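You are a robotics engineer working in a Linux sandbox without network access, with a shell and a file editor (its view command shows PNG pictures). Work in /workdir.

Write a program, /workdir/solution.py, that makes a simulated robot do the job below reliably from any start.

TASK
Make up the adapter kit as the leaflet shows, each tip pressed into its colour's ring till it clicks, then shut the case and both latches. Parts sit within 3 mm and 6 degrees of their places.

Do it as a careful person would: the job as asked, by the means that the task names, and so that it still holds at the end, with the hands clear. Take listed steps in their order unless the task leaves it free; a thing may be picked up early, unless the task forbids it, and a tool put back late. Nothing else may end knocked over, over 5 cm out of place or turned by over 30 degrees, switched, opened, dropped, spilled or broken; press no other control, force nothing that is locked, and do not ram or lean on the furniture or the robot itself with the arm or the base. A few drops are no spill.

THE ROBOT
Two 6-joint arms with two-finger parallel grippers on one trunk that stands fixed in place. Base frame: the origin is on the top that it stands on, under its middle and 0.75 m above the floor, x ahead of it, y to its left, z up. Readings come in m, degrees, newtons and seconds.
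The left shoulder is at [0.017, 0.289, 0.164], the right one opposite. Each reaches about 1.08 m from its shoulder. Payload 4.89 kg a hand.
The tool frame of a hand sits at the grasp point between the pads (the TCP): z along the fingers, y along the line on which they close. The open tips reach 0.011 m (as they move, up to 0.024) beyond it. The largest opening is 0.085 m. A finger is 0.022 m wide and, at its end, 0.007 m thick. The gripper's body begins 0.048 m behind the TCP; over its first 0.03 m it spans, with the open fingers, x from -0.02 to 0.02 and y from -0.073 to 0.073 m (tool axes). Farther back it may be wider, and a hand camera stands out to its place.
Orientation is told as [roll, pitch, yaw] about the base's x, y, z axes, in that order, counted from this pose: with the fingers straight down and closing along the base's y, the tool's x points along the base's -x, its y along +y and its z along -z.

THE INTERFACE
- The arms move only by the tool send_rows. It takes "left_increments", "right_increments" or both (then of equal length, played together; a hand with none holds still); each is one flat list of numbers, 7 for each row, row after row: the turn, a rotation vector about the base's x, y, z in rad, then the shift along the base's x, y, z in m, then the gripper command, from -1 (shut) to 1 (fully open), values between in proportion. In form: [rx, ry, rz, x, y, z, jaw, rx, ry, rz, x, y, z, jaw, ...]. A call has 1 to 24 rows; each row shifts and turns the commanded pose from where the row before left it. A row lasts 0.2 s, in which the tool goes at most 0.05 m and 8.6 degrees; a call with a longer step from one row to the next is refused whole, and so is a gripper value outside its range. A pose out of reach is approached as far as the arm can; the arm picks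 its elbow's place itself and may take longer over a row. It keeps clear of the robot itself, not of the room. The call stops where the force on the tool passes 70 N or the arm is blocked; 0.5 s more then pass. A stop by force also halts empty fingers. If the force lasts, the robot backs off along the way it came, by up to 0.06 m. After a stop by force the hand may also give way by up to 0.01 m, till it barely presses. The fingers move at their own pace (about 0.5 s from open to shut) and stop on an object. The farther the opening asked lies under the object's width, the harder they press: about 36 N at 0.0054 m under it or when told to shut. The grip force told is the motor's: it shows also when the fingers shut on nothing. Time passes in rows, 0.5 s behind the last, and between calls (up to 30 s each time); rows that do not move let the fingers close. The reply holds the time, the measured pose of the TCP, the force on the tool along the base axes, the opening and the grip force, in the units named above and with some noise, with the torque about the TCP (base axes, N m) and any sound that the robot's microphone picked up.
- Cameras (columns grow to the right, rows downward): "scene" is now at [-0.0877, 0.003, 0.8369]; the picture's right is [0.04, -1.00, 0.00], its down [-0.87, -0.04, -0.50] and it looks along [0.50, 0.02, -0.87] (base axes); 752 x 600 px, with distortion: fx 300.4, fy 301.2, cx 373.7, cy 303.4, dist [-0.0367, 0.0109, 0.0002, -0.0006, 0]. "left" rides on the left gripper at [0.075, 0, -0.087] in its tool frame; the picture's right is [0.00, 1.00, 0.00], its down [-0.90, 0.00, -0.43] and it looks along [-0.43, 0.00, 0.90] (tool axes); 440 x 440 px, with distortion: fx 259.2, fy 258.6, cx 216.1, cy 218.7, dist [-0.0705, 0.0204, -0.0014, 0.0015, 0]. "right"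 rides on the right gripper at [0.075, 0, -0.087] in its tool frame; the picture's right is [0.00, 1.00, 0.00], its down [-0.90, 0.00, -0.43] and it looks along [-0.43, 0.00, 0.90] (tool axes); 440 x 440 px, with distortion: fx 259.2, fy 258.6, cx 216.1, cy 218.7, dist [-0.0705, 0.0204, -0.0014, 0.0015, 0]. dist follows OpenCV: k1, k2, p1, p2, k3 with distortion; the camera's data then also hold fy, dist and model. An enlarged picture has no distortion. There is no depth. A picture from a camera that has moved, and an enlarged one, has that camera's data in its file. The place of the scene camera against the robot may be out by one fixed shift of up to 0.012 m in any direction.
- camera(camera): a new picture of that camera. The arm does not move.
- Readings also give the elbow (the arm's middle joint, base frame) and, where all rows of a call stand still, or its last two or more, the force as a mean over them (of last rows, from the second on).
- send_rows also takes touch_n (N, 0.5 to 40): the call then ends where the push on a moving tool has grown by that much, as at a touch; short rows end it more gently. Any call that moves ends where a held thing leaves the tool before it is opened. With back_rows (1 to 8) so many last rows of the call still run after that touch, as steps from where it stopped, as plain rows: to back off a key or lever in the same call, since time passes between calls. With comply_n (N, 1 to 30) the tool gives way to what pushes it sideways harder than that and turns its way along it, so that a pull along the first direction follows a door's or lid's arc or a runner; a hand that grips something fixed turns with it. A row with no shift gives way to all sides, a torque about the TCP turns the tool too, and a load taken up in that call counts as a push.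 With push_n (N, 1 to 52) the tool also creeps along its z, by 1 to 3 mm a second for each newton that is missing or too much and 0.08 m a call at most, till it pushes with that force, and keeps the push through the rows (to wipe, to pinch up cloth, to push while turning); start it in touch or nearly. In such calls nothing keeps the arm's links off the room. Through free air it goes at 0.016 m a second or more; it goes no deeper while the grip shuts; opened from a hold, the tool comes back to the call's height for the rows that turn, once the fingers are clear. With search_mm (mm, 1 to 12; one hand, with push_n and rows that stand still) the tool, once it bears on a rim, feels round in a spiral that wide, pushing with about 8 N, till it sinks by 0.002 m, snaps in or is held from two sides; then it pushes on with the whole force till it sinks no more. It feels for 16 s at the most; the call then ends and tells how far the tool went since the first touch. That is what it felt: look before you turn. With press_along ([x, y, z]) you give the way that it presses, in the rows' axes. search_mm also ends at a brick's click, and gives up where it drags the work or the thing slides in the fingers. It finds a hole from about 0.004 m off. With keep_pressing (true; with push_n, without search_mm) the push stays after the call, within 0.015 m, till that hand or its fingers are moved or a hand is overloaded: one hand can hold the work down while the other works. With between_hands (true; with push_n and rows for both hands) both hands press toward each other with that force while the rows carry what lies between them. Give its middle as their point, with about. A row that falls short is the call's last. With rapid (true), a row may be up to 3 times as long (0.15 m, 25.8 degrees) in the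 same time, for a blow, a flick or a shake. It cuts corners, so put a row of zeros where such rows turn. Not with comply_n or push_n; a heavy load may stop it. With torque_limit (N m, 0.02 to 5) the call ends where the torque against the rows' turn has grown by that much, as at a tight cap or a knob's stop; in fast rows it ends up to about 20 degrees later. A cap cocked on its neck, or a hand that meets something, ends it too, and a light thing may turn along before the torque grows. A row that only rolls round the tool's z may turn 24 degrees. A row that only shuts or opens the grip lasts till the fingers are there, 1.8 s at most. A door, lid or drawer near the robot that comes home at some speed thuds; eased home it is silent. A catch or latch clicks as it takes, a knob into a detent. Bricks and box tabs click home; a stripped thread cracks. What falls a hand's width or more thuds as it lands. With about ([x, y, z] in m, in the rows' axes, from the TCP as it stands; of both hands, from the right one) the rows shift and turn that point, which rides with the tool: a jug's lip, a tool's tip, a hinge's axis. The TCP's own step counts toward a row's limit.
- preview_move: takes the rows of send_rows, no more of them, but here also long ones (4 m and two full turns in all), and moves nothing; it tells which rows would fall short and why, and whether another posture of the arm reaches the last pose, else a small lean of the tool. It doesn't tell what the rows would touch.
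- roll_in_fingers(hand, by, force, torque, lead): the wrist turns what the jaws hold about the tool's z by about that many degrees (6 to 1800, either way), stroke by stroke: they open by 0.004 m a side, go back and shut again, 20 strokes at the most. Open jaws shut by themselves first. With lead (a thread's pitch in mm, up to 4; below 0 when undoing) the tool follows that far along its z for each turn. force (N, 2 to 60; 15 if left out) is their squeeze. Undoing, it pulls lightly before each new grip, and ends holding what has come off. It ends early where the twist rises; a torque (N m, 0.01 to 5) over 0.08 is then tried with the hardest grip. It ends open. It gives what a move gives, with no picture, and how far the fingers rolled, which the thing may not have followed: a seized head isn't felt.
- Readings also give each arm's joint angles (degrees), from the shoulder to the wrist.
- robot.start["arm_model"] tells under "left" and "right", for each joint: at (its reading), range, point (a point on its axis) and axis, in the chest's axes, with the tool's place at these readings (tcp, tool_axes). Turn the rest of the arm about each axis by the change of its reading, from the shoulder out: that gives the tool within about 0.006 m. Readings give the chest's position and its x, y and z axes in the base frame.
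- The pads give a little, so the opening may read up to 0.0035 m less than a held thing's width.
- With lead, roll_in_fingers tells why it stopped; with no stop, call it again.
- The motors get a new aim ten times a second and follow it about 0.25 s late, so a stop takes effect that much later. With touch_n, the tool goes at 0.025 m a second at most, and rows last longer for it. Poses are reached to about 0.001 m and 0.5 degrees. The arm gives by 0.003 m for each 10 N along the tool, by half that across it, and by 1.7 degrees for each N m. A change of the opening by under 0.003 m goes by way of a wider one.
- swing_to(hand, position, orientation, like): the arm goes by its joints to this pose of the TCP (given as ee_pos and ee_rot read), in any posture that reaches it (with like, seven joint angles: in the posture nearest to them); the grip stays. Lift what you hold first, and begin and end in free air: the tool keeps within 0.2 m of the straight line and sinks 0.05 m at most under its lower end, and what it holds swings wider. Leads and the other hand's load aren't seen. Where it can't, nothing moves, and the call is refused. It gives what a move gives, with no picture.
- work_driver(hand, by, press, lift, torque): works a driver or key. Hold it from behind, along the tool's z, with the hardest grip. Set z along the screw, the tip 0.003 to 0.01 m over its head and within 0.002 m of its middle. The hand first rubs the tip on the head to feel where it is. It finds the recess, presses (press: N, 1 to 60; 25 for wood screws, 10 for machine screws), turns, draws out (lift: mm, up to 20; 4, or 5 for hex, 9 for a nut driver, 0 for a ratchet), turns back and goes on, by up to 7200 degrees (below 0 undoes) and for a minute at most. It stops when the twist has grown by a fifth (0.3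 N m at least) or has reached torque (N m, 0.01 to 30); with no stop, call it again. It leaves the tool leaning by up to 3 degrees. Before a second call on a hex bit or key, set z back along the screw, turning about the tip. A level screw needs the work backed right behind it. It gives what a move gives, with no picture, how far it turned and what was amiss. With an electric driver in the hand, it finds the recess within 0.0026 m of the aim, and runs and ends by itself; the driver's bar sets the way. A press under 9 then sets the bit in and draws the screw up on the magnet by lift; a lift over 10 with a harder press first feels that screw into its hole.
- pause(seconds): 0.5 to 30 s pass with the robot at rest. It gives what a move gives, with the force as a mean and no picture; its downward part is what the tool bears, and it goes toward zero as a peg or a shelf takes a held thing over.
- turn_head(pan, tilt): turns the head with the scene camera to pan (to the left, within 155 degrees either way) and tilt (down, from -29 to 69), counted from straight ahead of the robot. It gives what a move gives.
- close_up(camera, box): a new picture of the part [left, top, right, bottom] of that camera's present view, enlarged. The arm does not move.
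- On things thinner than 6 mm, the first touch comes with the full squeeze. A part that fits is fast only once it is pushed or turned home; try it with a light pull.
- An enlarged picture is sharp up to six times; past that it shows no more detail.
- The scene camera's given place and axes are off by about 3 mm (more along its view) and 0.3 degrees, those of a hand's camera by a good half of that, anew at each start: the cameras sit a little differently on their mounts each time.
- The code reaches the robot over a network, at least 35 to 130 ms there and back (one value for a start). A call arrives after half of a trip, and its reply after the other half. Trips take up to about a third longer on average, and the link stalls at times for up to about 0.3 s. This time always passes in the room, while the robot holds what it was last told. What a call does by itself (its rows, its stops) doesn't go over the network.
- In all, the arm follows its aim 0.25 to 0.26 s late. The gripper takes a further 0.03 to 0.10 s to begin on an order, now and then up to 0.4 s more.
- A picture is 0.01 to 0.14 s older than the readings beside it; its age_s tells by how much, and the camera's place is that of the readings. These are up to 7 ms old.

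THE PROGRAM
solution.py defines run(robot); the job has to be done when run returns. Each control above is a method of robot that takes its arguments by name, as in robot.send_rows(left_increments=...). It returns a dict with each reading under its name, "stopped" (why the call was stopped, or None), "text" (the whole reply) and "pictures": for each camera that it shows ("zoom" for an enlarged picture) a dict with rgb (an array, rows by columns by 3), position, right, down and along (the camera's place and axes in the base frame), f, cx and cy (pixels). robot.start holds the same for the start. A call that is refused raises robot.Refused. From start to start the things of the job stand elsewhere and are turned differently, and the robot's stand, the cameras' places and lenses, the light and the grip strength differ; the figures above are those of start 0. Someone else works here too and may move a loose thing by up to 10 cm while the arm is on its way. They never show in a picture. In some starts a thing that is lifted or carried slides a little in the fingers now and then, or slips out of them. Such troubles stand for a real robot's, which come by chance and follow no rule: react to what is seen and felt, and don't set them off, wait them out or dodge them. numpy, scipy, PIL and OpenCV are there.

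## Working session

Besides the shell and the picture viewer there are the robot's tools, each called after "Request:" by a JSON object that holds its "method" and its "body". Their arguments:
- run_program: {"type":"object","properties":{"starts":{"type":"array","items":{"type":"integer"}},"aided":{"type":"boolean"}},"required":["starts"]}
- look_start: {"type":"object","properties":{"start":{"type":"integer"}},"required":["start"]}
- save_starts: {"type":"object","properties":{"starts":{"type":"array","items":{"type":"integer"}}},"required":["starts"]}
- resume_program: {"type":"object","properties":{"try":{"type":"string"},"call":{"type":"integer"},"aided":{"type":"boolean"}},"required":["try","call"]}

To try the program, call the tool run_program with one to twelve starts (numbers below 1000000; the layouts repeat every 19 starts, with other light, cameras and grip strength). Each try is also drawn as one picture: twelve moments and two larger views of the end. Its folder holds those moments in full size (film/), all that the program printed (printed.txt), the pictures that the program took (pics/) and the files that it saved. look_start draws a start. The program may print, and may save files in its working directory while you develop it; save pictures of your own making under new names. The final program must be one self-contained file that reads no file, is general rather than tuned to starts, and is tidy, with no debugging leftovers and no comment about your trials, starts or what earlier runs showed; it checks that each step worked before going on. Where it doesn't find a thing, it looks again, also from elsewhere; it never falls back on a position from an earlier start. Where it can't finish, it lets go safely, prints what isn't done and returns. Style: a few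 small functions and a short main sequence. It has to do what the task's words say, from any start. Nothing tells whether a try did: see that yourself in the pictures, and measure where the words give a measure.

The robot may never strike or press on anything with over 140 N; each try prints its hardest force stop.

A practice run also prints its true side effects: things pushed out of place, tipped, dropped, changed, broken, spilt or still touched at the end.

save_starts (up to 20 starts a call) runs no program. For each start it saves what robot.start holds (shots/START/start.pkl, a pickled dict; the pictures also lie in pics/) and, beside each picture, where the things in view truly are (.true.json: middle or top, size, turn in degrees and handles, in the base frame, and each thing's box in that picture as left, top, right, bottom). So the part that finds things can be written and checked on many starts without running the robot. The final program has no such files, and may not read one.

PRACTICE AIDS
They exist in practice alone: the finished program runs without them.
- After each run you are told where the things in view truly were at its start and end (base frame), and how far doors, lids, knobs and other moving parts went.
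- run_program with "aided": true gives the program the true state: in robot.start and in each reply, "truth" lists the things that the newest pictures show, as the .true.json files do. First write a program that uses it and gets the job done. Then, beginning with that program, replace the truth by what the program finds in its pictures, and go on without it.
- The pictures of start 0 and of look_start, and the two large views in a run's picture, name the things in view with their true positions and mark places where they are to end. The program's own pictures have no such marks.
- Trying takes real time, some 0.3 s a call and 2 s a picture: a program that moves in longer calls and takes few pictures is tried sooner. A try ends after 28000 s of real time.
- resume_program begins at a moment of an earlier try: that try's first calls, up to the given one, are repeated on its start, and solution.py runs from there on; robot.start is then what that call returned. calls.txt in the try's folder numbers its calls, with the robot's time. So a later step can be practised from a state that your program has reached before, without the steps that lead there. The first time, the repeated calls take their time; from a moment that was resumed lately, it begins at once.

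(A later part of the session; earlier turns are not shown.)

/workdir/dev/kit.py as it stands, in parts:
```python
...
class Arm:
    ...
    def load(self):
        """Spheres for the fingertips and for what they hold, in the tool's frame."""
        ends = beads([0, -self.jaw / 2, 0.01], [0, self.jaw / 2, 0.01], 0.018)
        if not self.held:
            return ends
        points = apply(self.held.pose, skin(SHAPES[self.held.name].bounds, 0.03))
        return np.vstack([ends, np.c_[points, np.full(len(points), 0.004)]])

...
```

```bash
cd /workdir/dev; cat tails/full.py tails/dbg.py; wc /workdir/runs/026_start*/log.txt; ls /workdir/runs/026_start2 | head -20
```

```text
TRACE=['recognise','World.inspect','World.look_over','World.measure_case','World.shows','World.survey','Arm.lower','choose','take','set_down','press_in','seat_part','carry','shut_lid','shut_latch','pack']
import sys as _sys
def _truth(name,pose):
    t=R.truth.get(name)
    if not t or len(R.calls)-t['call']>1: return ''
    pts=SHAPES[name].points; c=apply(pose,(pts.min(0)+pts.max(0))/2)
    return f"truth-belief {np.round((np.array(t['centre'])-c)*1000,1).tolist()} tilt {t.get('tilt')}/{angle_between(pose[:3,2],[0,0,1]):.0f} yaw {t.get('yaw')}/{heading(pose):.0f}"
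_refine,_rate=refine,rate
def refine(shape,pose,*a,**k):
    r=_refine(shape,pose,*a,**k); who=_sys._getframe(1).f_code.co_name
    if who in ('shows','line_up','measure_case','in_hand','track'):
        v=change(pose,r[0]); name=next((n for n in SHAPES if SHAPES[n] is shape),'rings')
        say('    fit',who,name,np.round(v[:3]*1000,1).tolist(),np.round(np.degrees(v[3:]),1).tolist(),np.round(r[1],2).tolist(),_truth(name,pose) if name!='rings' else '')
    return r
def rate(name,pose,*a):
    r=_rate(name,pose,*a)
    if _sys._getframe(1).f_code.co_name in ('shows','line_up','in_hand'): say('    rate',name,round(r,2))
    return r
_play=Arm.play
def play(s,poses,**k):
    r=_play(s,poses,**k)
    if k or not r or len(poses)==1: say('    play',s.side[0],len(poses),k,r,'miss',np.round(change(poses[-1],s.pose)[:3]*1000,1).tolist(),'F',s.force.tolist(),'open',s.opening)
    return r
Arm.play=play


# ---- development harness
import pickle, time, traceback, sys
NAME={'white power brick':'brick','tied white lead':'lead','black car plug':'car plug','round pin mains head':'EU','three pin mains head':'UK','flat pin mains head':'US','slant pin mains head':'AU','kit case':'case',**{c+' barrel tip':c for c in TIPS}}
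class Rec:
    def __init__(s,r): s.r=r; s.calls=[]; s.start=r.start; s.Refused=r.Refused; s.truth={}; s.t=0; s.note(r.start)
    def note(s,reply):
        s.t=reply.get('time',s.t)
        for t in reply.get('truth') or []: s.truth[NAME.get(t['name'],t['name'])]=dict(t,call=len(s.calls))
    def __getattr__(s,n):
        def f(**k):
            reply=getattr(s.r,n)(**k); s.note(reply)
            c=dict(reply); c['pictures']={a:dict(p,rgb=cv2.imencode('.png',p['rgb'])[1]) for a,p in (reply.get('pictures') or {}).items()}
            s.calls.append((n,k,c))
            if reply.get('stopped') or 'heard' in reply['text']: say('   ',n,{a:b for a,b in k.items() if 'incr' not in a},'stopped:',reply.get('stopped'),[l for l in reply['text'].splitlines() if 'heard' in l])
            return reply
        return f
LINES=[]; R=None; W=[]
def say(*a):
    LINES.append(f"{len(R.calls):4d} {R.t:4.0f} "+' '.join(str(x) for x in a))
    if type(R.r).__name__=='Fake': print(LINES[-1])
    else: open('log.txt','a').write(LINES[-1]+'\n')
def P(T): return f"[{' '.join('%.1f'%(1000*x) for x in T[:3,3])} y{heading(T):.0f} t{angle_between(T[:3,2],[0,0,1]):.0f}]"
def show(x):
    if isinstance(x,np.ndarray): return P(x) if x.shape==(4,4) else np.round(x,3).tolist() if x.size<8 else '..'
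    if isinstance(x,float): return round(x,3)
    if isinstance(x,Plan): return x.arm and f'Plan({x.arm.side} {x.grip.cost:.1f}+{x.pick.cost:.1f}+{x.put.cost:.1f} p{angle_between(x.grip.tool[:3,2],[0,0,-1]):.0f} w{x.grip.width*1000:.0f} o{x.pick.opening*1000:.0f})'
    if isinstance(x,Way): return '_'
    if isinstance(x,(list,tuple)): return "("+",".join(str(show(y)) for y in x)+")" if len(x)<5 else '..'
    if isinstance(x,Arm): return x.side
    return x if isinstance(x,(str,int,bool,type(None))) else '_'
def traced(f,label):
    def g(*a,**k):
        t=time.process_time()
        try: r=f(*a,**k)
        except Trouble as e: say(label,show(a),'TROUBLE',e); raise
        t=time.process_time()-t
        say(label,show(a),'->',show(r),f'{t:.0f}s' if t>3 else ''); return r
    return g
for n in TRACE:
    if '.' in n: c,m=n.split('.'); setattr(globals()[c],m,traced(getattr(globals()[c],m),m))
    else: globals()[n]=traced(globals()[n],n)
_init=World.__init__
def init(s,*a): W.append(s); _init(s,*a)
World.__init__=init
_run=run
def run(robot):
    global R
    R=Rec(robot); t0=time.time(); c0=time.process_time()
    try: _run(R)
    finally:
        print('real',round(time.time()-t0),'cpu',round(time.process_time()-c0),'calls',len(R.calls),'troubles',sum('TROUBLE' in l for l in LINES))
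        if type(robot).__name__!='Fake':
            open('log.txt','w').write('\n'.join(LINES)+'\n'); pickle.dump((dict(R.start),R.calls),open('tape.pkl','wb'))
  151  2051 13202 /workdir/runs/026_start0/log.txt
  584  7891 47510 /workdir/runs/026_start2/log.txt
  735  9942 60712 total
calls.txt
film
film.png
log.txt
pics
printed.txt
solution.py
tape.pkl
```

```bash
cd /workdir/runs/026_start2; grep -n "TROUBLE\|stopped\|False" log.txt | cut -c1-220 | head -90
```

```text
49: 108  245 carry (left,[37.948, 14.32, 111.47, 125.79, 90.0, -56.531]) TROUBLE a part has slipped out of the fingers
50: 108  245 seat_part (_,left,_) TROUBLE a part has slipped out of the fingers
51: 109  246     send_rows {} stopped: stopped in row 1 (left hand): the held thing left the tool; the commanded pose is now the measured one []
52: 109  246     play l 14 {} False miss [149.4, 111.7, -507.3] F [-1.0, 0.0, -0.1] open 0.0
53: 109  246 look_over (_) TROUBLE the left arm was stopped on its way
71: 130  282     send_rows {'touch_n': 6} stopped: stopped in row 16 (left hand): the force on the tool changed by as much as was asked; the commanded pose now lies on the row's line, as far along as the tool got []
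72: 130  282     play l 16 {'touch_n': 6} False miss [1.1, 0.6, 2.9] F [1.2, 0.2, 0.8] open 0.034
97: 152  318     send_rows {'touch_n': 6} stopped: stopped in row 10 (left hand): the force on the tool changed by as much as was asked; the commanded pose now lies on the row's line, as far along as the tool got []
98: 152  318     play l 16 {'touch_n': 6} False miss [-0.0, -0.3, 13.4] F [0.2, 0.4, -2.0] open 0.0459
100: 153  321     send_rows {'push_n': 10, 'search_mm': 3, 'press_along': [0, 0, -1]} stopped: stopped in row 1 (left hand): it sank and bears again, or is held from two sides; the commanded pose is now the measured one 
101: 153  321     play l 1 {'push_n': 10, 'search_mm': 3, 'press_along': [0, 0, -1]} False miss [0.7, 0.3, -10.4] F [0.2, -0.1, -2.1] open 0.0459
122: 166  344     send_rows {'touch_n': 6} stopped: stopped in row 10 (left hand): the force on the tool changed by as much as was asked; the commanded pose now lies on the row's line, as far along as the tool got []
123: 166  344     play l 16 {'touch_n': 6} False miss [0.1, -0.6, 12.7] F [0.1, 0.5, -0.5] open 0.0378
125: 167  351     send_rows {'push_n': 10, 'search_mm': 3, 'press_along': [0, 0, -1]} stopped: stopped in row 1 (left hand): it sank and bears again, or is held from two sides; the commanded pose is now the measured one 
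126: 167  351     play l 1 {'push_n': 10, 'search_mm': 3, 'press_along': [0, 0, -1]} False miss [-3.8, 2.0, -9.6] F [0.2, -0.3, 0.4] open 0.0378
169: 200  398 take (_,US,Plan(left 1.1+0.6+1.6 p0 w34 o48)) TROUBLE the fingers did not get hold of the US
199: 230  485 choose (_,AU) -> (Plan(right 0.5+2.1+1.6 p45 w38 o52),False) 4s
210: 240  512     send_rows {'touch_n': 2.5} stopped: stopped in row 13 (right hand): the force on the tool changed by as much as was asked; the commanded pose now lies on the row's line, as far along as the tool got []
211: 240  512     play r 13 {'touch_n': 2.5} False miss [0.2, 0.0, 3.1] F [0.5, 0.8, 1.9] open 0.0379
230: 258  549     send_rows {'touch_n': 6} stopped: stopped in row 16 (left hand): the force on the tool changed by as much as was asked; the commanded pose now lies on the row's line, as far along as the tool got []
231: 258  549     play l 16 {'touch_n': 6} False miss [0.7, -0.1, 2.8] F [-0.4, 0.0, 0.9] open 0.0342
246: 269  568 take (_,car plug,Plan(right 1.2+1.0+1.7 p0 w23 o37)) TROUBLE the car plug has moved
260: 280  594     send_rows {'touch_n': 6} stopped: stopped in row 16 (right hand): the force on the tool changed by as much as was asked; the commanded pose now lies on the row's line, as far along as the tool got []
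261: 280  594     play r 16 {'touch_n': 6} False miss [-0.2, 0.1, 2.6] F [-1.0, -0.8, 0.6] open 0.0227
283: 294  622     send_rows {'touch_n': 10} stopped: stopped in row 16 (left hand): the force on the tool changed by as much as was asked; the commanded pose now lies on the row's line, as far along as the tool got ['hea
284: 294  622     play l 16 {'touch_n': 10} False miss [0.5, 0.3, 3.2] F [0.0, -0.1, -0.6] open 0.0123
301: 305  644     send_rows {} stopped: stopped in row 18 (right hand): the held thing left the tool; the commanded pose is now the measured one []
302: 305  644     play r 18 {} False miss [1.7, -2.4, 46.6] F [0.0, -0.2, 0.7] open 0.0
303: 305  644 carry (right,[51.66, 15.315, 112.974, 136.596, 84.414, -33.691]) TROUBLE the right arm was stopped on its way
304: 305  644 seat_part (_,right,_) TROUBLE the right arm was stopped on its way
309: 316  660 choose (_,red) -> (Plan(left 3.7+1.7+1.0 p90 w33 o47),False) 3s
320: 325  681     send_rows {'touch_n': 2.5} stopped: stopped in row 13 (left hand): the force on the tool changed by as much as was asked; the commanded pose now lies on the row's line, as far along as the tool got []
321: 325  681     play l 13 {'touch_n': 2.5} False miss [-0.5, -0.0, 3.3] F [-0.4, 0.0, 0.1] open 0.0325
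346: 348  721     send_rows {'touch_n': 10} stopped: None ['heard: snap']
371: 369  761     send_rows {'touch_n': 10} stopped: stopped in row 16 (left hand): the force on the tool changed by as much as was asked; the commanded pose now lies on the row's line, as far along as the tool got ['hea
372: 369  761     play l 16 {'touch_n': 10} False miss [-0.2, -0.1, 3.1] F [-0.7, 0.1, 0.6] open 0.0122
393: 382  783     send_rows {'touch_n': 10} stopped: stopped in row 16 (left hand): the force on the tool changed by as much as was asked; the commanded pose now lies on the row's line, as far along as the tool got ['hea
394: 382  783     play l 16 {'touch_n': 10} False miss [-0.7, -0.3, 2.2] F [0.7, 1.1, -0.1] open 0.0121
402: 385  786 choose (_,white) -> (Plan(right 0.9+1.7+1.7 p90 w12 o26),False) 
413: 395  807     send_rows {'touch_n': 2.5} stopped: stopped in row 13 (right hand): the force on the tool changed by as much as was asked; the commanded pose now lies on the row's line, as far along as the tool got []
414: 395  807     play r 13 {'touch_n': 2.5} False miss [-0.7, -0.1, 3.0] F [-0.3, -0.7, 0.1] open 0.0126
433: 413  840     send_rows {'touch_n': 10} stopped: stopped in row 16 (left hand): the force on the tool changed by as much as was asked; the commanded pose now lies on the row's line, as far along as the tool got ['hea
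434: 413  840     play l 16 {'touch_n': 10} False miss [0.1, 0.7, 3.6] F [-0.6, -1.1, 1.5] open 0.0124
461: 434  877     send_rows {'touch_n': 10} stopped: None ['heard: snap']
486: 453  903     send_rows {'touch_n': 10} stopped: stopped in row 16 (right hand): the force on the tool changed by as much as was asked; the commanded pose now lies on the row's line, as far along as the tool got ['he
487: 453  903     play r 16 {'touch_n': 10} False miss [0.3, -0.3, 3.0] F [0.1, 0.2, 0.3] open 0.0125
508: 466  924     send_rows {'touch_n': 10} stopped: stopped in row 16 (right hand): the force on the tool changed by as much as was asked; the commanded pose now lies on the row's line, as far along as the tool got ['he
509: 466  924     play r 16 {'touch_n': 10} False miss [0.3, -0.4, 3.2] F [0.1, 0.4, 0.8] open 0.012
530: 481  952     send_rows {'touch_n': 10} stopped: None ['heard: snap']
552: 495  978     send_rows {'touch_n': 10} stopped: stopped in row 16 (right hand): the force on the tool changed by as much as was asked; the commanded pose now lies on the row's line, as far along as the tool got ['he
553: 495  978     play r 16 {'touch_n': 10} False miss [0.2, -0.4, 3.0] F [0.2, -0.4, 0.1] open 0.0126
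566: 505 1000     send_rows {'touch_n': 8} stopped: stopped in row 13 (left hand): the force on the tool changed by as much as was asked; the commanded pose now lies on the row's line, as far along as the tool got []
567: 505 1000     play l 13 {'touch_n': 8} False miss [0.2, -0.2, 3.2] F [-1.0, 0.4, 0.8] open 0.0
573: 511 1010     send_rows {} stopped: None ['heard: click']
581: 519 1026     send_rows {} stopped: None ['heard: click']
```

```bash
cd /workdir/runs/026_start0; tail -45 log.txt | cut -c1-220
```

```text
 154  354     rate EU 0.75
 154  354 shows (_,_,EU,..) -> _ 
 155  355     play l 1 {} True miss [0.9, 0.8, 0.5] F [0.2, -0.4, 0.5] open 0.0516
 156  358     play l 11 {'touch_n': 3} True miss [1.3, 0.2, -0.5] F [-0.4, -1.0, -0.2] open 0.0516
 156  358 lower (left,[180.9 -336.9 36.2 y42 t162],3) -> -0.001 
 157  360     play l 1 {} True miss [0.8, -0.3, -0.2] F [-0.3, -0.8, -0.2] open 0.0386
 158  362 take (_,EU,Plan(left 0.4+2.1+0.9 p10 w38 o52)) -> None 
 159  364 carry (left,[48.361, 21.262, 105.01, 133.778, 83.375, -41.204]) -> None 
 160  365     play l 1 {} True miss [-0.1, -0.3, 0.6] F [-0.8, -0.1, 0.1] open 0.0386
 161  368     send_rows {'touch_n': 2.5} stopped: stopped in row 13 (left hand): the force on the tool changed by as much as was asked; the commanded pose now lies on the row's line, as far along as the tool got []
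 161  368     play l 13 {'touch_n': 2.5} False miss [-0.3, 0.3, 3.7] F [0.5, -0.2, 0.3] open 0.0386
 161  368 lower (left,[338.1 -135.8 42.7 y90 t170],2.5) -> 0.001 
 162  369     play l 1 {} True miss [0.0, 0.0, 0.0] F [-0.2, 0.8, 0.6] open 0.052
 167  375 recognise ((EU,US,AU),(_,_),[337.8 -140.1 26.9 y-0 t0],..) -> ((0.847,EU,[337.6 -141.1 26.2 y-0 t0],..),0.308) 3s
 167  375 inspect (_,EU,[337.8 -140.1 26.9 y-0 t0]) -> (0.847,EU,[337.6 -141.1 26.2 y-0 t0],..) 4s
 167  375 set_down (_,left,_) -> None 4s
 167  375 choose (_,EU) -> (Plan(left 1.1+0.6+1.6 p0 w34 o48),True) 
 169  380     fit shows EU [0.2, 0.4, 0.0] [-0.0, -0.0, 0.1] [0.75] truth-belief [0.4, 1.1, 0.8] tilt 0/0 yaw 0.0/-0
 169  380     rate EU 0.77
 169  380 shows (_,_,EU,..) -> _ 
 170  381     play l 1 {} True miss [-0.3, -0.6, 0.3] F [0.1, -0.3, -0.2] open 0.048
 171  384     play l 11 {'touch_n': 3} True miss [0.2, -0.0, 0.2] F [-0.1, -1.2, -0.1] open 0.048
 171  384 lower (left,[337.6 -141.1 52.3 y180 t180],3) -> 0.0 
 172  385     play l 1 {} True miss [0.2, -0.1, 0.5] F [0.1, -0.1, 1.3] open 0.0339
 173  387 take (_,EU,Plan(left 1.1+0.6+1.6 p0 w34 o48)) -> None 
 174  390 carry (left,[11.067, -21.536, 144.423, 122.887, 90.0, -80.343]) -> None 
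 175  390     fit line_up rings [0.0, -0.4, 0.0] [0.0, 0.0, -0.3] [0.56] 
 179  395     fit measure_case rings [0.1, -0.1, 0.0] [-0.0, 0.0, 0.1] [0.77, 0.82] 
 179  395 measure_case (_) -> None 
 179  395 carry (left,[11.067, -21.536, 144.423, 122.887, 90.0, -80.343]) TROUBLE a part has slipped out of the fingers
 179  395 seat_part (_,left,_) TROUBLE a part has slipped out of the fingers
 186  398 look_over (_) -> None 5s
 192  411 recognise ((EU,US,AU),(_,_),[221.8 -505.9 19.0 y0 t0],..) -> ((0,EU,[221.8 -505.9 19.0 y0 t0],..),0) 
 192  411 inspect (_,EU,[221.8 -505.9 19.0 y0 t0]) -> None 
 196  419 recognise ((EU,US,AU),(_,_),[177.8 -505.9 19.0 y0 t0],..) -> ((0,EU,[177.8 -505.9 19.0 y0 t0],..),0) 
 196  419 inspect (_,EU,[177.8 -505.9 19.0 y0 t0]) -> None 
 200  425 recognise ((EU,US,AU),(_,_),[131.8 -505.9 19.0 y0 t0],..) -> ((0.166,EU,[119.3 -511.3 23.4 y179 t86],..),0.164) 4s
 202  433 recognise ((EU,US,AU),(_,_,_),[131.8 -505.9 19.0 y0 t0],..) -> ((0,EU,[131.8 -505.9 19.0 y0 t0],..),0) 
 202  433 inspect (_,EU,[131.8 -505.9 19.0 y0 t0]) -> None 6s
 208  440 recognise ((EU,US,AU),(_,_),[289.2 -516.4 19.0 y30 t0],..) -> ((0,EU,[289.2 -516.4 19.0 y30 t0],..),0) 
 208  440 inspect (_,EU,[289.2 -516.4 19.0 y30 t0]) -> None 
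 214  447 recognise ((EU,US,AU),(_,_),[399.6 -509.8 19.0 y0 t0],..) -> ((0.106,EU,[404.4 -508.7 17.5 y1 t95],..),0.064) 
 216  452 recognise ((EU,US,AU),(_,_,_),[399.6 -509.8 19.0 y0 t0],..) -> ((0.151,EU,[398.4 -511.2 28.3 y0 t26],..),0.009) 4s
 216  452 inspect (_,EU,[399.6 -509.8 19.0 y0 t0]) -> None 6s
 250  492 survey (_) -> None 20s
```

```bash
cd /workdir/runs/026_start0; python -c "
import pickle
s,calls=pickle.load(open('tape.pkl','rb'))
for i in range(171,190):
    n,k,c=calls[i]
    print(i+1,n,{a:(len(b)//7 if 'incr' in a else b) for a,b in k.items()},c.get('time'),c.get('left_opening'),c.get('left_grasp_force'),c.get('left_ee_pos'),c.get('left_ee_rot'),c.get('stopped'), [round(x,3) for x in k.get('left_increments',[0]*7)[6::7]][:2])
for i in range(190,len(calls),8):
    n,k,c=calls[i]; print(i+1,n,c.get('left_opening'),c.get('left_grasp_force'))
"; cat printed.txt | tail -20
```

```text
172 send_rows {'left_increments': 1} 385.2 0.0339 35.9 [0.3378, -0.1412, 0.0528] [0.0, 0.2, -0.5] None [-1.0]
173 send_rows {'left_increments': 4} 386.6 0.0339 35.5 [0.3377, -0.1403, 0.1127] [0.0, 0.2, -0.5] None [-1.0, -1.0]
174 send_rows {'left_increments': 12} 389.6 0.0339 35.8 [0.3019, 0.2361, 0.1042] [-0.2, -0.1, -91.3] None [-1.0, -1.0]
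175 close_up {'camera': 'left', 'box': [83, 152, 341, 410]} None None None None None None [0]
176 send_rows {'left_increments': 9} 392.4 0.0339 35.8 [0.2719, 0.169, 0.1396] [-21.9, -0.1, -29.7] None [-1.0, -1.0]
177 close_up {'camera': 'left', 'box': [107, 9, 411, 313]} None None None None None None [0]
178 send_rows {'left_increments': 9} 395.0 0.0137 35.7 [0.2475, 0.1266, 0.1494] [-0.1, -0.2, 30.1] None [-1.0, -1.0]
179 close_up {'camera': 'left', 'box': [54, 22, 352, 321]} None None None None None None [0]
180 send_rows {'left_increments': 12} 398.3 0.0137 35.4 [0.1755, 0.2349, 0.6077] [0.2, 0.1, -19.8] None [-1.0, -1.0]
181 close_up {'camera': 'scene', 'box': [441, 305, 598, 431]} None None None None None None [0]
182 close_up {'camera': 'scene', 'box': [304, 304, 451, 421]} None None None None None None [0]
183 close_up {'camera': 'scene', 'box': [163, 294, 321, 420]} None None None None None None [0]
184 close_up {'camera': 'scene', 'box': [435, 230, 567, 335]} None None None None None None [0]
185 close_up {'camera': 'scene', 'box': [318, 229, 443, 329]} None None None None None None [0]
186 close_up {'camera': 'scene', 'box': [198, 222, 331, 328]} None None None None None None [0]
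187 send_rows {'right_increments': 13} 407.3 0.0137 35.9 [0.1758, 0.2346, 0.6077] [0.2, 0.0, -19.8] None [0]
188 close_up {'camera': 'right', 'box': [130, 95, 298, 263]} None None None None None None [0]
189 send_rows {'right_increments': 3} 408.7 0.0137 35.8 [0.1758, 0.2346, 0.6077] [0.2, 0.0, -19.8] None [0]
190 close_up {'camera': 'right', 'box': [148, 132, 286, 270]} None None None None None None [0]
191 send_rows 0.0137 35.7
199 send_rows 0.0137 36.0
207 send_rows 0.0137 36.0
215 send_rows 0.0137 35.7
223 send_rows 0.0137 35.7
231 send_rows 0.0137 36.4
239 send_rows 0.0137 35.5
247 send_rows 0.0137 35.9
    ~~~~~~~~~^^^^^^^^^^^^^
  File "solution.py", line 1492, in move_part
    name, plan, seated = next(possible, (None, None, None))
                         ~~~~^^^^^^^^^^^^^^^^^^^^^^^^^^^^^^
  File "solution.py", line 1491, in <genexpr>
    possible = (move for move in moves(world, [name for name in names if name in world.parts]) if move[1].arm)
                                 ~~~~~^^^^^^^^^^^^^^^^^^^^^^^^^^^^^^^^^^^^^^^^^^^^^^^^^^^^^^^^
  File "solution.py", line 1370, in moves
    gaps = {name: distances(pose[None, :3, 3], boxes)[0] for name, pose in world.parts.items()}
                  ~~~~~~~~~^^^^^^^^^^^^^^^^^^^^^^^^^^
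  File "solution.py", line 110, in distances
    return separations(points, boxes).min(0)
           ~~~~~~~~~~~^^^^^^^^^^^^^^^
  File "solution.py", line 103, in separations
    inside, half = local(points, boxes)
                   ~~~~~^^^^^^^^^^^^^^^
  File "solution.py", line 98, in local
    return (points[None] - frames[:, None, :3, 3]) @ frames[:, :3, :3], np.array([b[1] for b in boxes])[:, None]
                           ~~~~~~^^^^^^^^^^^^^^^^
IndexError: too many indices for array: array is 1-dimensional, but 3 were indexed
```

```bash
cd /workdir/runs/026_start2; sed -n '36,135p' log.txt | cut -c1-200
```

```text
  97  223 inspect (_,blue,[261.1 -454.4 19.0 y120 t0]) -> (0.575,blue,[259.8 -452.4 21.5 y119 t0],..) 
 101  230 recognise ((purple),(_,_),[444.8 -271.2 19.0 y150 t0],..) -> ((0.538,purple,[443.9 -270.2 21.5 y151 t0],..),0.188) 
 101  230 inspect (_,purple,[444.8 -271.2 19.0 y150 t0]) -> (0.538,purple,[443.9 -270.2 21.5 y151 t0],..) 
 101  230 survey (_) -> None 52s
 101  230 choose (_,lead) -> (Plan(left 0.6+0.8+1.5 p0 w33 o47),True) 
 104  239     fit shows lead [0.4, 0.1, 0.0] [0.0, -0.0, -0.2] [0.5] truth-belief [-0.2, 0.2, 0.0] tilt 0/0 yaw -104.0/76
 104  239     rate lead 0.52
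 104  239 shows (_,_,lead,..) -> _ 
 105  240     play l 1 {} True miss [0.6, 0.2, -0.4] F [0.4, 0.7, -0.2] open 0.0474
 106  243     play l 11 {'touch_n': 3} True miss [-0.1, -0.2, 0.7] F [-0.3, -0.4, -0.6] open 0.0474
 106  243 lower (left,[327.2 346.8 40.3 y-104 t180],3) -> 0.001 
 107  244     play l 1 {} True miss [0.1, -0.1, 0.7] F [-0.7, -0.2, 0.2] open 0.0341
 108  245 take (_,lead,Plan(left 0.6+0.8+1.5 p0 w33 o47)) -> None 
 108  245 carry (left,[37.948, 14.32, 111.47, 125.79, 90.0, -56.531]) TROUBLE a part has slipped out of the fingers
 108  245 seat_part (_,left,_) TROUBLE a part has slipped out of the fingers
 109  246     send_rows {} stopped: stopped in row 1 (left hand): the held thing left the tool; the commanded pose is now the measured one []
 109  246     play l 14 {} False miss [149.4, 111.7, -507.3] F [-1.0, 0.0, -0.1] open 0.0
 109  246 look_over (_) TROUBLE the left arm was stopped on its way
 116  250 look_over (_) -> None 5s
 120  262 recognise ((lead),(_,_),[327.6 348.7 15.0 y75 t0],..) -> ((0.483,lead,[327.9 346.4 16.0 y76 t0],..),0.483) 
 120  262 inspect (_,lead,[327.6 348.7 15.0 y75 t0]) -> (0.483,lead,[327.9 346.4 16.0 y76 t0],..) 
 120  262 survey (_) -> None 
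 120  262 choose (_,lead) -> (Plan(left 0.6+0.9+1.5 p0 w33 o47),True) 
 122  265     fit shows lead [-0.5, -0.4, -0.0] [-0.0, 0.0, 0.0] [0.51] truth-belief [-0.9, 0.6, -0.0] tilt 0/0 yaw -104.0/76
 122  265     rate lead 0.53
 122  265 shows (_,_,lead,..) -> _ 
 123  266     play l 1 {} True miss [-0.2, -0.2, -1.7] F [-0.4, -0.2, 0.0] open 0.0476
 124  269     play l 11 {'touch_n': 3} True miss [-0.5, -0.1, 0.1] F [0.2, 0.5, 0.2] open 0.0476
 124  269 lower (left,[327.9 346.4 40.3 y-104 t180],3) -> 0.0 
 125  270     play l 1 {} True miss [-0.6, -0.0, 0.2] F [0.2, -0.3, -0.3] open 0.034
 126  272 take (_,lead,Plan(left 0.6+0.9+1.5 p0 w33 o47)) -> None 
 127  277 carry (left,[37.948, 14.32, 111.47, 125.79, 90.0, -56.531]) -> None 
 128  277     fit line_up rings [0.6, 0.1, 0.0] [-0.0, 0.0, -0.1] [0.82] 
 128  277     fit line_up lead [0.3, -0.0, 0.1] [-0.2, 0.2, -0.1] [0.66] truth-belief [-0.1, -0.5, -0.3] tilt 1/1 yaw 86.0/-95
 129  278     play l 1 {} True miss [-0.5, -0.9, 0.3] F [0.5, 0.0, -2.0] open 0.034
 130  282     send_rows {'touch_n': 6} stopped: stopped in row 16 (left hand): the force on the tool changed by as much as was asked; the commanded pose now lies on the row's line, as far along as the
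 130  282     play l 16 {'touch_n': 6} False miss [1.1, 0.6, 2.9] F [1.2, 0.2, 0.8] open 0.034
 130  282 lower (left,[390.1 -7.1 44.8 y86 t180],6) -> -0.0 
 130  282 press_in (left,[390.1 -7.1 44.8 y86 t180]) -> _ 
 131  283     play l 1 {} True miss [-0.7, 0.1, -0.3] F [0.2, 0.8, 0.1] open 0.0415
 133  284     fit shows lead [0.9, -0.1, -1.4] [-0.3, 0.6, 0.3] [0.5] truth-belief [0.9, 0.3, -0.2] tilt 0/0 yaw 86.0/-94
 133  284     rate lead 0.51
 133  284 shows (_,_,lead,..) -> _ 
 137  289     fit measure_case rings [-0.1, -0.5, -0.0] [0.0, 0.0, -0.1] [0.65, 0.81] 
 137  289 measure_case (_) -> None 
 141  296 recognise ((lead),(_,_),[390.1 -7.3 20.2 y-94 t0],..) -> ((0.524,lead,[390.9 -6.7 21.0 y-95 t0],..),0.196) 
 141  296 inspect (_,lead,[390.1 -7.3 20.2 y-94 t0]) -> (0.524,lead,[390.9 -6.7 21.0 y-95 t0],..) 
 141  296 seat_part (_,left,_) -> None 
 141  296 choose (_,brick) -> (Plan(left 0.4+0.7+2.0 p0 w46 o60),True) 
 143  301     fit shows brick [0.6, 0.1, -0.0] [0.0, -0.0, -0.0] [0.61] truth-belief [0.5, 0.8, -0.1] tilt 0/0 yaw -88.0/91
 143  301     rate brick 0.62
 143  301 shows (_,_,brick,..) -> _ 
 144  302     play l 1 {} True miss [0.0, 0.3, 1.2] F [-0.9, -0.1, -0.2] open 0.0601
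 145  305     play l 11 {'touch_n': 3} True miss [-0.5, -0.2, -0.8] F [0.3, -0.7, 0.0] open 0.0601
 145  305 lower (left,[397.5 319.2 38.7 y-89 t180],3) -> -0.001 
 146  306     play l 1 {} True miss [-0.2, -0.1, -0.3] F [-0.9, 0.0, -0.4] open 0.0459
 147  308 take (_,brick,Plan(left 0.4+0.7+2.0 p0 w46 o60)) -> None 
 149  315 carry (left,[22.995, 2.678, 125.743, 128.421, 90.0, -71.302]) -> None 
 150  315     fit line_up rings [-0.0, 0.3, 0.0] [0.0, 0.0, -0.2] [0.83] 
 150  315     fit line_up brick [-0.1, -0.1, -0.3] [-0.3, -0.4, -0.1] [0.64] truth-belief [0.1, -0.2, -0.0] tilt 0/0 yaw 86.0/-94
 151  316     play l 1 {} True miss [0.3, 1.2, 0.2] F [-0.8, 0.3, -1.8] open 0.0459
 152  318     send_rows {'touch_n': 6} stopped: stopped in row 10 (left hand): the force on the tool changed by as much as was asked; the commanded pose now lies on the row's line, as far along as the
 152  318     play l 16 {'touch_n': 6} False miss [-0.0, -0.3, 13.4] F [0.2, 0.4, -2.0] open 0.0459
 152  318 lower (left,[400.7 130.0 42.4 y86 t180],6) -> 0.01 
 153  321     send_rows {'push_n': 10, 'search_mm': 3, 'press_along': [0, 0, -1]} stopped: stopped in row 1 (left hand): it sank and bears again, or is held from two sides; the commanded pose is now t
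 153  321     play l 1 {'push_n': 10, 'search_mm': 3, 'press_along': [0, 0, -1]} False miss [0.7, 0.3, -10.4] F [0.2, -0.1, -2.1] open 0.0459
 153  321 press_in (left,[400.7 130.0 42.4 y86 t180]) -> _ 
 154  322     play l 1 {} True miss [0.0, 0.0, -0.1] F [-0.5, 0.0, -0.2] open 0.0546
 156  323     fit shows brick [0.8, -0.1, -0.7] [-0.4, 0.1, -0.5] [0.66] truth-belief [0.3, 0.2, -0.3] tilt 0/0 yaw 85.0/-94
 156  323     rate brick 0.68
 156  323 shows (_,_,brick,..) -> _ 
 156  323 seat_part (_,left,_) -> None 
 156  323 pack (_,(lead,brick)) -> None 10s
 156  323 choose (_,UK) -> (Plan(left 1.1+2.7+1.3 p0 w38 o43),True) 
 158  329     fit shows UK [0.4, -0.1, -0.0] [0.0, -0.0, -0.1] [0.73] truth-belief [-0.3, 0.1, 0.0] tilt 0/0 yaw 87.0/87
 158  329     rate UK 0.73
 158  329 shows (_,_,UK,..) -> _ 
 159  330     play l 1 {} True miss [1.5, 0.0, 0.5] F [-0.1, 0.2, 0.3] open 0.0432
 160  333     play l 11 {'touch_n': 3} True miss [-0.5, -0.1, 0.1] F [1.3, 0.1, 0.0] open 0.0432
 160  333 lower (left,[205.3 -379.1 35.8 y-3 t180],3) -> 0.0 
 161  334     play l 1 {} True miss [-0.4, -0.1, 0.2] F [-0.2, 0.0, -0.7] open 0.0378
 162  335 take (_,UK,Plan(left 1.1+2.7+1.3 p0 w38 o43)) -> None 
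 163  341 carry (left,[27.222, -3.984, 132.094, 128.11, 90.0, 22.924]) -> None 
 164  341     fit line_up rings [-0.2, 0.5, -0.0] [0.0, -0.0, -0.2] [0.83] 
 164  341     fit line_up UK [0.5, -0.0, -0.1] [0.2, 0.3, -0.1] [0.66] truth-belief [0.2, -0.1, -0.3] tilt 0/0 yaw -94.0/-94
 165  342     play l 1 {} True miss [0.1, 1.5, -0.0] F [0.1, 0.2, -1.3] open 0.0378
 166  344     send_rows {'touch_n': 6} stopped: stopped in row 10 (left hand): the force on the tool changed by as much as was asked; the commanded pose now lies on the row's line, as far along as the
 166  344     play l 16 {'touch_n': 6} False miss [0.1, -0.6, 12.7] F [0.1, 0.5, -0.5] open 0.0378
 166  344 lower (left,[336.2 127.5 44.3 y176 t180],6) -> 0.01 
 167  351     send_rows {'push_n': 10, 'search_mm': 3, 'press_along': [0, 0, -1]} stopped: stopped in row 1 (left hand): it sank and bears again, or is held from two sides; the commanded pose is now t
 167  351     play l 1 {'push_n': 10, 'search_mm': 3, 'press_along': [0, 0, -1]} False miss [-3.8, 2.0, -9.6] F [0.2, -0.3, 0.4] open 0.0378
 167  351 press_in (left,[336.2 127.5 44.3 y176 t180]) -> _ 
 168  352     play l 1 {} True miss [-0.1, 0.0, 0.0] F [0.2, 1.2, 0.3] open 0.0459
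 170  353     fit shows UK [-0.2, 1.2, -0.4] [-0.2, -0.6, 0.1] [0.46] truth-belief [-2.6, 1.5, -0.2] tilt 0/0 yaw -94.0/-94
 170  353     rate UK 0.47
 170  353 shows (_,_,UK,..) -> _ 
 170  353 seat_part (_,left,_) -> None 
 170  353 choose (_,EU) -> (Plan(left 1.1+0.6+1.6 p0 w34 o48),True) 
 172  355     fit shows EU [-0.5, 0.1, -0.0] [-0.0, -0.0, 0.0] [0.79] truth-belief [-0.3, 0.4, 0.8] tilt 0/0 yaw 25.0/25
 172  355     rate EU 0.8
```

```bash
cd /workdir/runs/026_start2; sed -n '136,345p' log.txt | grep -v "play . 1 {}\|rate \|^ *[0-9]* *[0-9]* shows\|send_rows\|carry.*None\|press_in\|recognise" | cut -c1-170
```

```text
 174  359     play l 11 {'touch_n': 3} True miss [-0.1, -1.0, 0.0] F [0.0, -0.5, -0.1] open 0.0483
 174  359 lower (left,[306.3 -138.4 52.3 y-155 t180],3) -> 0.0 
 176  361 take (_,EU,Plan(left 1.1+0.6+1.6 p0 w34 o48)) -> None 
 178  365     fit line_up rings [-2.9, 0.3, 0.0] [0.0, 0.0, -0.1] [0.67] 
 182  370     fit measure_case rings [-0.1, -0.0, -0.0] [0.0, -0.0, -0.1] [0.8, 0.86] 
 182  370 measure_case (_) -> None 
 184  374     fit line_up EU [0.3, -0.6, -0.7] [0.3, 0.4, -0.3] [0.69] truth-belief [0.1, -0.9, 0.5] tilt 1/1 yaw -95.0/85
 186  379     play l 16 {'touch_n': 6} True miss [-0.8, 0.8, 2.8] F [0.6, 0.9, 2.9] open 0.0339
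 186  379 lower (left,[336.7 178.2 44.6 y86 t180],6) -> -0.0 
 189  382     fit shows EU [-0.7, 0.2, -0.7] [-0.2, -0.0, -0.4] [0.77] truth-belief [-0.7, 0.3, 0.6] tilt 0/0 yaw -95.0/86
 189  382 seat_part (_,left,_) -> None 
 189  382 pack (_,(UK,EU)) -> None 
 189  382 choose (_,US) -> (Plan(left 1.1+0.6+1.6 p0 w34 o48),True) 
 191  386     fit shows US [0.1, 0.3, -0.0] [-0.0, -0.0, 0.1] [0.74] truth-belief [-0.1, 0.3, -0.0] tilt 0/0 yaw 116.0/-64
 193  390     play l 11 {'touch_n': 3} True miss [0.9, -0.4, 0.7] F [-0.6, -0.2, 0.6] open 0.0479
 193  390 lower (left,[239.1 -206.3 52.3 y116 t180],3) -> 0.001 
 200  398 inspect (_,US,[239.1 -206.3 26.2 y-64 t0]) -> None 
 200  398 take (_,US,Plan(left 1.1+0.6+1.6 p0 w34 o48)) TROUBLE the fingers did not get hold of the US
 207  404 look_over (_) -> None 5s
 216  445 inspect (_,US,[273.9 -255.9 19.0 y30 t0]) -> (0.603,US,[271.1 -254.9 26.2 y118 t0],..) 33s
 216  445 survey (_) -> None 33s
 216  445 choose (_,US) -> (Plan(left 1.1+0.6+1.6 p0 w34 o48),True) 
 219  469     fit shows US [-0.4, 0.5, -0.0] [-0.0, -0.0, -0.4] [0.78] truth-belief [-0.1, -0.1, -0.0] tilt 0/0 yaw 118.0/118
 221  473     play l 11 {'touch_n': 3} True miss [1.2, -0.1, 0.0] F [-0.4, 0.3, -0.2] open 0.0482
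 221  473 lower (left,[271.1 -254.9 52.3 y118 t180],3) -> 0.0 
 223  475 take (_,US,Plan(left 1.1+0.6+1.6 p0 w34 o48)) -> None 
 225  478     fit line_up rings [0.1, -0.1, 0.0] [0.0, 0.0, 0.0] [0.79] 
 225  478     fit line_up US [0.3, -0.4, -1.0] [-0.8, 0.0, -0.2] [0.72] truth-belief [-0.3, -0.0, 0.3] tilt 0/0 yaw 86.0/86
 227  482     play l 16 {'touch_n': 6} True miss [0.7, 0.2, 2.0] F [0.1, -0.3, 3.3] open 0.0339
 227  482 lower (left,[329.0 77.8 45.7 y86 t179],6) -> -0.001 
 230  485     fit shows US [0.2, 0.7, -0.9] [0.0, 0.1, -0.0] [0.78] truth-belief [0.7, 0.6, -0.2] tilt 0/0 yaw 86.0/86
 230  485 seat_part (_,left,_) -> None 
 230  485 choose (_,AU) -> (Plan(right 0.5+2.1+1.6 p45 w38 o52),False) 4s
 233  498     fit shows AU [-0.1, 0.2, -0.0] [-0.0, 0.0, 0.2] [0.87] truth-belief [0.1, -0.1, -0.1] tilt 28/29 yaw -67.0/-67
 235  501     play r 11 {'touch_n': 3} True miss [-0.2, 0.2, 0.4] F [0.4, 0.0, -0.1] open 0.052
 235  501 lower (right,[451.2 -180.9 37.1 y-161 t158],3) -> 0.0 
 237  504 take (_,AU,Plan(right 0.5+2.1+1.6 p45 w38 o52)) -> None 
 240  512     play r 13 {'touch_n': 2.5} False miss [0.2, 0.0, 3.1] F [0.5, 0.8, 1.9] open 0.0379
 240  512 lower (right,[287.3 -235.1 42.6 y-45 t135],2.5) -> 0.0 
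 246  520 inspect (_,AU,[282.4 -230.1 26.3 y45 t0]) -> (0.764,AU,[282.2 -229.9 26.2 y45 t0],..) 
 246  520 set_down (_,right,_) -> None 
 246  520 choose (_,AU) -> (Plan(left 1.1+0.6+1.5 p0 w34 o48),True) 
 249  530     fit shows AU [-0.1, -1.1, 0.0] [-0.0, -0.0, 0.2] [0.78] truth-belief [-0.2, -0.1, 0.6] tilt 0/0 yaw 45.0/45
 251  534     play l 11 {'touch_n': 3} True miss [0.3, -1.0, -0.9] F [-0.3, -0.5, -0.8] open 0.048
 251  534 lower (left,[282.2 -229.9 52.3 y45 t180],3) -> -0.001 
 253  537 take (_,AU,Plan(left 1.1+0.6+1.5 p0 w34 o48)) -> None 
 256  544     fit line_up rings [0.0, -0.1, -0.0] [-0.0, 0.0, 0.1] [0.84] 
 256  544     fit line_up AU [-0.1, -0.1, -0.6] [-0.5, 0.1, -0.1] [0.72] truth-belief [-0.3, 0.8, -0.4] tilt 0/0 yaw -94.0/-94
 258  549     play l 16 {'touch_n': 6} False miss [0.7, -0.1, 2.8] F [-0.4, 0.0, 0.9] open 0.0342
 258  549 lower (left,[325.7 29.8 43.8 y-94 t180],6) -> -0.0 
 261  552     fit shows AU [0.9, -0.4, -0.6] [0.4, 0.3, 0.0] [0.76] truth-belief [0.3, -0.2, 0.4] tilt 0/0 yaw -94.0/-94
 261  552 seat_part (_,left,_) -> None 
 261  552 pack (_,(US,AU)) -> None 49s
 261  552 choose (_,car plug) -> (Plan(right 1.2+1.0+1.7 p0 w23 o37),True) 
 265  563     fit shows car plug [-1.1, -1.3, 0.0] [0.0, -0.0, 0.2] [0.69] truth-belief [-0.1, -0.5, 4.5] tilt 0/0 yaw -124.0/-124
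 269  568 inspect (_,car plug,[258.0 345.4 11.5 y-124 t0]) -> (0.724,car plug,[258.5 345.6 15.5 y-124 t0],..) 
 269  568 take (_,car plug,Plan(right 1.2+1.0+1.7 p0 w23 o37)) TROUBLE the car plug has moved
 269  568 choose (_,car plug) -> (Plan(right 1.2+0.8+1.7 p0 w23 o37),True) 
 271  573     fit shows car plug [-0.4, 0.4, -0.0] [0.0, -0.0, -0.3] [0.65] truth-belief [-0.6, -0.7, 0.5] tilt 0/0 yaw -124.0/-124
 273  577     play r 11 {'touch_n': 3} True miss [0.4, 0.4, 0.5] F [-0.1, 0.4, 0.5] open 0.0369
 273  577 lower (right,[261.3 349.6 41.1 y56 t180],3) -> 0.0 
 275  579 take (_,car plug,Plan(right 1.2+0.8+1.7 p0 w23 o37)) -> None 
 278  589     fit line_up rings [0.0, 0.3, 0.0] [-0.0, 0.0, 0.1] [0.82] 
 278  589     fit line_up car plug [-0.1, -0.4, -0.2] [1.4, -0.4, 0.2] [0.68] truth-belief [-0.4, -0.5, -0.2] tilt 0/0 yaw -94.0/-94
 280  594     play r 16 {'touch_n': 6} False miss [-0.2, 0.1, 2.6] F [-1.0, -0.8, 0.6] open 0.0227
 280  594 lower (right,[321.5 -26.1 46.0 y86 t180],6) -> -0.0 
 283  597     fit shows car plug [-0.3, 0.3, 0.8] [2.9, -1.6, -0.1] [0.76] truth-belief [-0.1, -0.7, 0.3] tilt 0/0 yaw -94.0/-94
 283  597 seat_part (_,right,_) -> None 
 283  597 pack (_,(car plug)) -> None 
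 283  597 choose (_,pink) -> (Plan(left 0.6+1.0+1.9 p0 w12 o20),True) 
 286  607     fit shows pink [0.7, -0.1, 0.0] [0.0, -0.0, 0.1] [0.53] truth-belief [-0.2, -0.0, 0.5] tilt 0/0 yaw -137.0/-2
 288  610     play l 11 {'touch_n': 3} True miss [0.4, -0.0, -1.0] F [-1.0, -1.0, 0.4] open 0.0202
 288  610 lower (left,[210.2 -334.0 36.8 y13 t180],3) -> -0.001 
 290  613 take (_,pink,Plan(left 0.6+1.0+1.9 p0 w12 o20)) -> None 
 292  618     fit line_up rings [0.3, 0.2, -0.0] [0.0, -0.0, -0.1] [0.85] 
 292  618     fit line_up pink [-0.1, 0.0, -0.5] [0.3, 0.4, 0.0] [0.42] truth-belief [0.2, -0.4, 0.6] tilt 0/0 yaw 26.0/-4
 294  622     play l 16 {'touch_n': 10} False miss [0.5, 0.3, 3.2] F [0.0, -0.1, -0.6] open 0.0123
 294  622 lower (left,[277.4 84.2 44.7 y176 t180],10) -> 0.0 
 297  625     fit shows pink [-0.2, 0.4, 0.4] [-0.2, 0.9, 0.0] [0.55] truth-belief [0.2, -0.2, 0.7] tilt 0/0 yaw 26.0/-4
 297  625 seat_part (_,left,_) -> None 
 297  625 choose (_,red) -> (Plan(right 0.7+0.9+2.2 p10 w12 o20),True) 
 300  634     fit shows red [-0.7, 0.3, 0.0] [0.0, 0.0, -1.5] [0.62] truth-belief [-0.2, 0.2, 0.5] tilt 0/0 yaw 112.0/151
 302  638     play r 11 {'touch_n': 3} True miss [0.9, -0.2, -0.1] F [0.2, 0.3, -0.9] open 0.0201
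 302  638 lower (right,[457.9 -309.1 38.3 y151 t170],3) -> -0.0 
 304  640 take (_,red,Plan(right 0.7+0.9+2.2 p10 w12 o20)) -> None 
 305  644     play r 18 {} False miss [1.7, -2.4, 46.6] F [0.0, -0.2, 0.7] open 0.0
 305  644 carry (right,[51.66, 15.315, 112.974, 136.596, 84.414, -33.691]) TROUBLE the right arm was stopped on its way
 305  644 seat_part (_,right,_) TROUBLE the right arm was stopped on its way
 312  648 look_over (_) -> None 4s
 316  660 inspect (_,red,[362.6 32.3 19.0 y90 t0]) -> (0.719,red,[359.8 31.9 25.2 y173 t90],..) 
 316  660 survey (_) -> None 
 316  660 choose (_,red) -> (Plan(left 3.7+1.7+1.0 p90 w33 o47),False) 3s
 318  668     fit shows red [-0.9, 0.2, 0.0] [-0.0, -0.0, 0.3] [0.75] truth-belief [-0.1, 0.1, -0.2] tilt 90/90 yaw 173.0/173
 320  672     play l 11 {'touch_n': 3} True miss [-0.1, -0.3, -0.1] F [0.4, -0.4, 0.2] open 0.0467
 320  672 lower (left,[359.1 26.9 44.3 y173 t180],3) -> -0.0 
 322  674 take (_,red,Plan(left 3.7+1.7+1.0 p90 w33 o47)) -> None 
 325  681     play l 13 {'touch_n': 2.5} False miss [-0.5, -0.0, 3.3] F [-0.4, 0.0, 0.1] open 0.0325
 325  681 lower (left,[282.2 -235.1 41.0 y180 t180],2.5) -> 0.0 
 331  686 inspect (_,red,[281.9 -230.1 22.2 y-0 t90]) -> (0.709,red,[281.8 -230.5 21.9 y179 t90],..) 
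 331  686 set_down (_,left,_) -> None 
 331  686 choose (_,red) -> (Plan(right 3.2+3.2+1.6 p30 w12 o26),True) 
 334  696     fit shows red [-0.1, 0.5, 0.0] [0.0, 0.0, 0.3] [0.65] truth-belief [-0.8, 0.5, 0.1] tilt 90/90 yaw 180.0/179
 336  700     play r 11 {'touch_n': 3} True miss [-0.9, 0.3, 0.7] F [-0.2, 0.7, -0.1] open 0.0261
 336  700 lower (right,[282.2 -209.5 39.4 y-91 t120],3) -> 0.001 
 338  702 take (_,red,Plan(right 3.2+3.2+1.6 p30 w12 o26)) -> None 
 340  707     fit line_up rings [-0.2, 0.9, 0.0] [0.0, 0.0, 0.1] [0.78] 
 344  712     fit measure_case rings [0.2, 0.0, -0.0] [0.0, 0.0, 0.2] [0.79, 0.74] 
 344  712 measure_case (_) -> None 
 346  716     fit line_up red [0.1, 0.2, -1.3] [0.3, 0.4, -0.0] [0.64] truth-belief [0.2, 0.3, -0.6] tilt 1/0 yaw 30.0/-139
```

```bash
cd /workdir/runs; ls -d 0* | tr '\n' ' '; echo; for d in 015_* 016_* 017_* 026_*; do echo $d $(stat -c %y $d/printed.txt | cut -c12-19) $(stat -c %w $d | cut -c12-19) $(tail -1 $d/printed.txt | cut -c1-100) $(tail -1 $d/calls.txt | cut -c1-60); done
```

```text
002_start1 003_start0 004_start3 005_start3 006_start3 007_start6 008_start11 009_start14 010_start14 011_start14 012_start14 013_start14 014_start14 015_start0 016_start1 016_start2 016_start3 016_start4 016_start5 016_start6 016_start7 016_start8 016_start9 017_start10 017_start11 017_start12 017_start13 017_start14 017_start15 017_start16 017_start17 017_start18 018_start18 018_start7 019_start0 019_start14 019_start18 019_start7 020_start18 021_start18 022_start14 022_start18 023_start0 023_start9 024_start0 024_start4 024_start9 025_start5 026_start0 026_start2 
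015_start0 03:45:07 03:42:13 right 97.8280439376831 83 113.2 s close_up
016_start1 03:49:06 03:46:14 right 98.69968557357788 73 102.2 s close_up
016_start2 03:49:42 03:47:13 right 77.01904296875 70 92.3 s close_up
016_start3 03:49:10 03:46:12 right 105.34797883033752 74 110.9 s close_up
016_start4 03:49:05 03:46:40 right 79.41571521759033 66 85.4 s close_up
016_start5 03:49:29 03:46:43 right 88.85768127441406 77 102.0 s close_up
016_start6 03:48:43 03:46:13 right 85.48003888130188 65 87.5 s close_up
016_start7 03:49:27 03:46:40 right 95.69959902763367 69 104.3 s close_up
016_start8 03:49:19 03:46:42 right 84.52297472953796 70 92.6 s close_up
016_start9 03:49:07 03:46:13 right 110.58611178398132 69 108.4 s close_up
017_start10 03:54:15 03:51:35 right 94.51966953277588 77 99.8 s close_up
017_start11 03:53:49 03:50:49 right 103.13039779663086 82 109.3 s close_up
017_start12 03:54:34 03:52:00 right 87.99020862579346 77 101.8 s close_up
017_start13 03:54:20 03:51:35 right 91.16109538078308 80 110.6 s close_up
017_start14 03:53:38 03:50:50 right 89.64483976364136 73 98.2 s close_up
017_start15 03:53:53 03:50:48 right 106.26229333877563 82 111.6 s close_up
017_start16 03:53:46 03:50:47 right 99.42441916465759 79 105.4 s close_up
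017_start17 03:54:04 03:51:36 right 81.68320536613464 78 91.8 s close_up
017_start18 03:54:21 03:51:34 right 103.56989574432373 85 116.1 s close_up
026_start0 06:51:22 06:30:34 IndexError: too many indices for array: array is 1-dimensional, but 3 were indexed 250 492.6 s close_up
026_start2 07:16:01 06:30:35 real 2725 cpu 154 calls 522 troubles 7 522 1033.5 s send_rows
```

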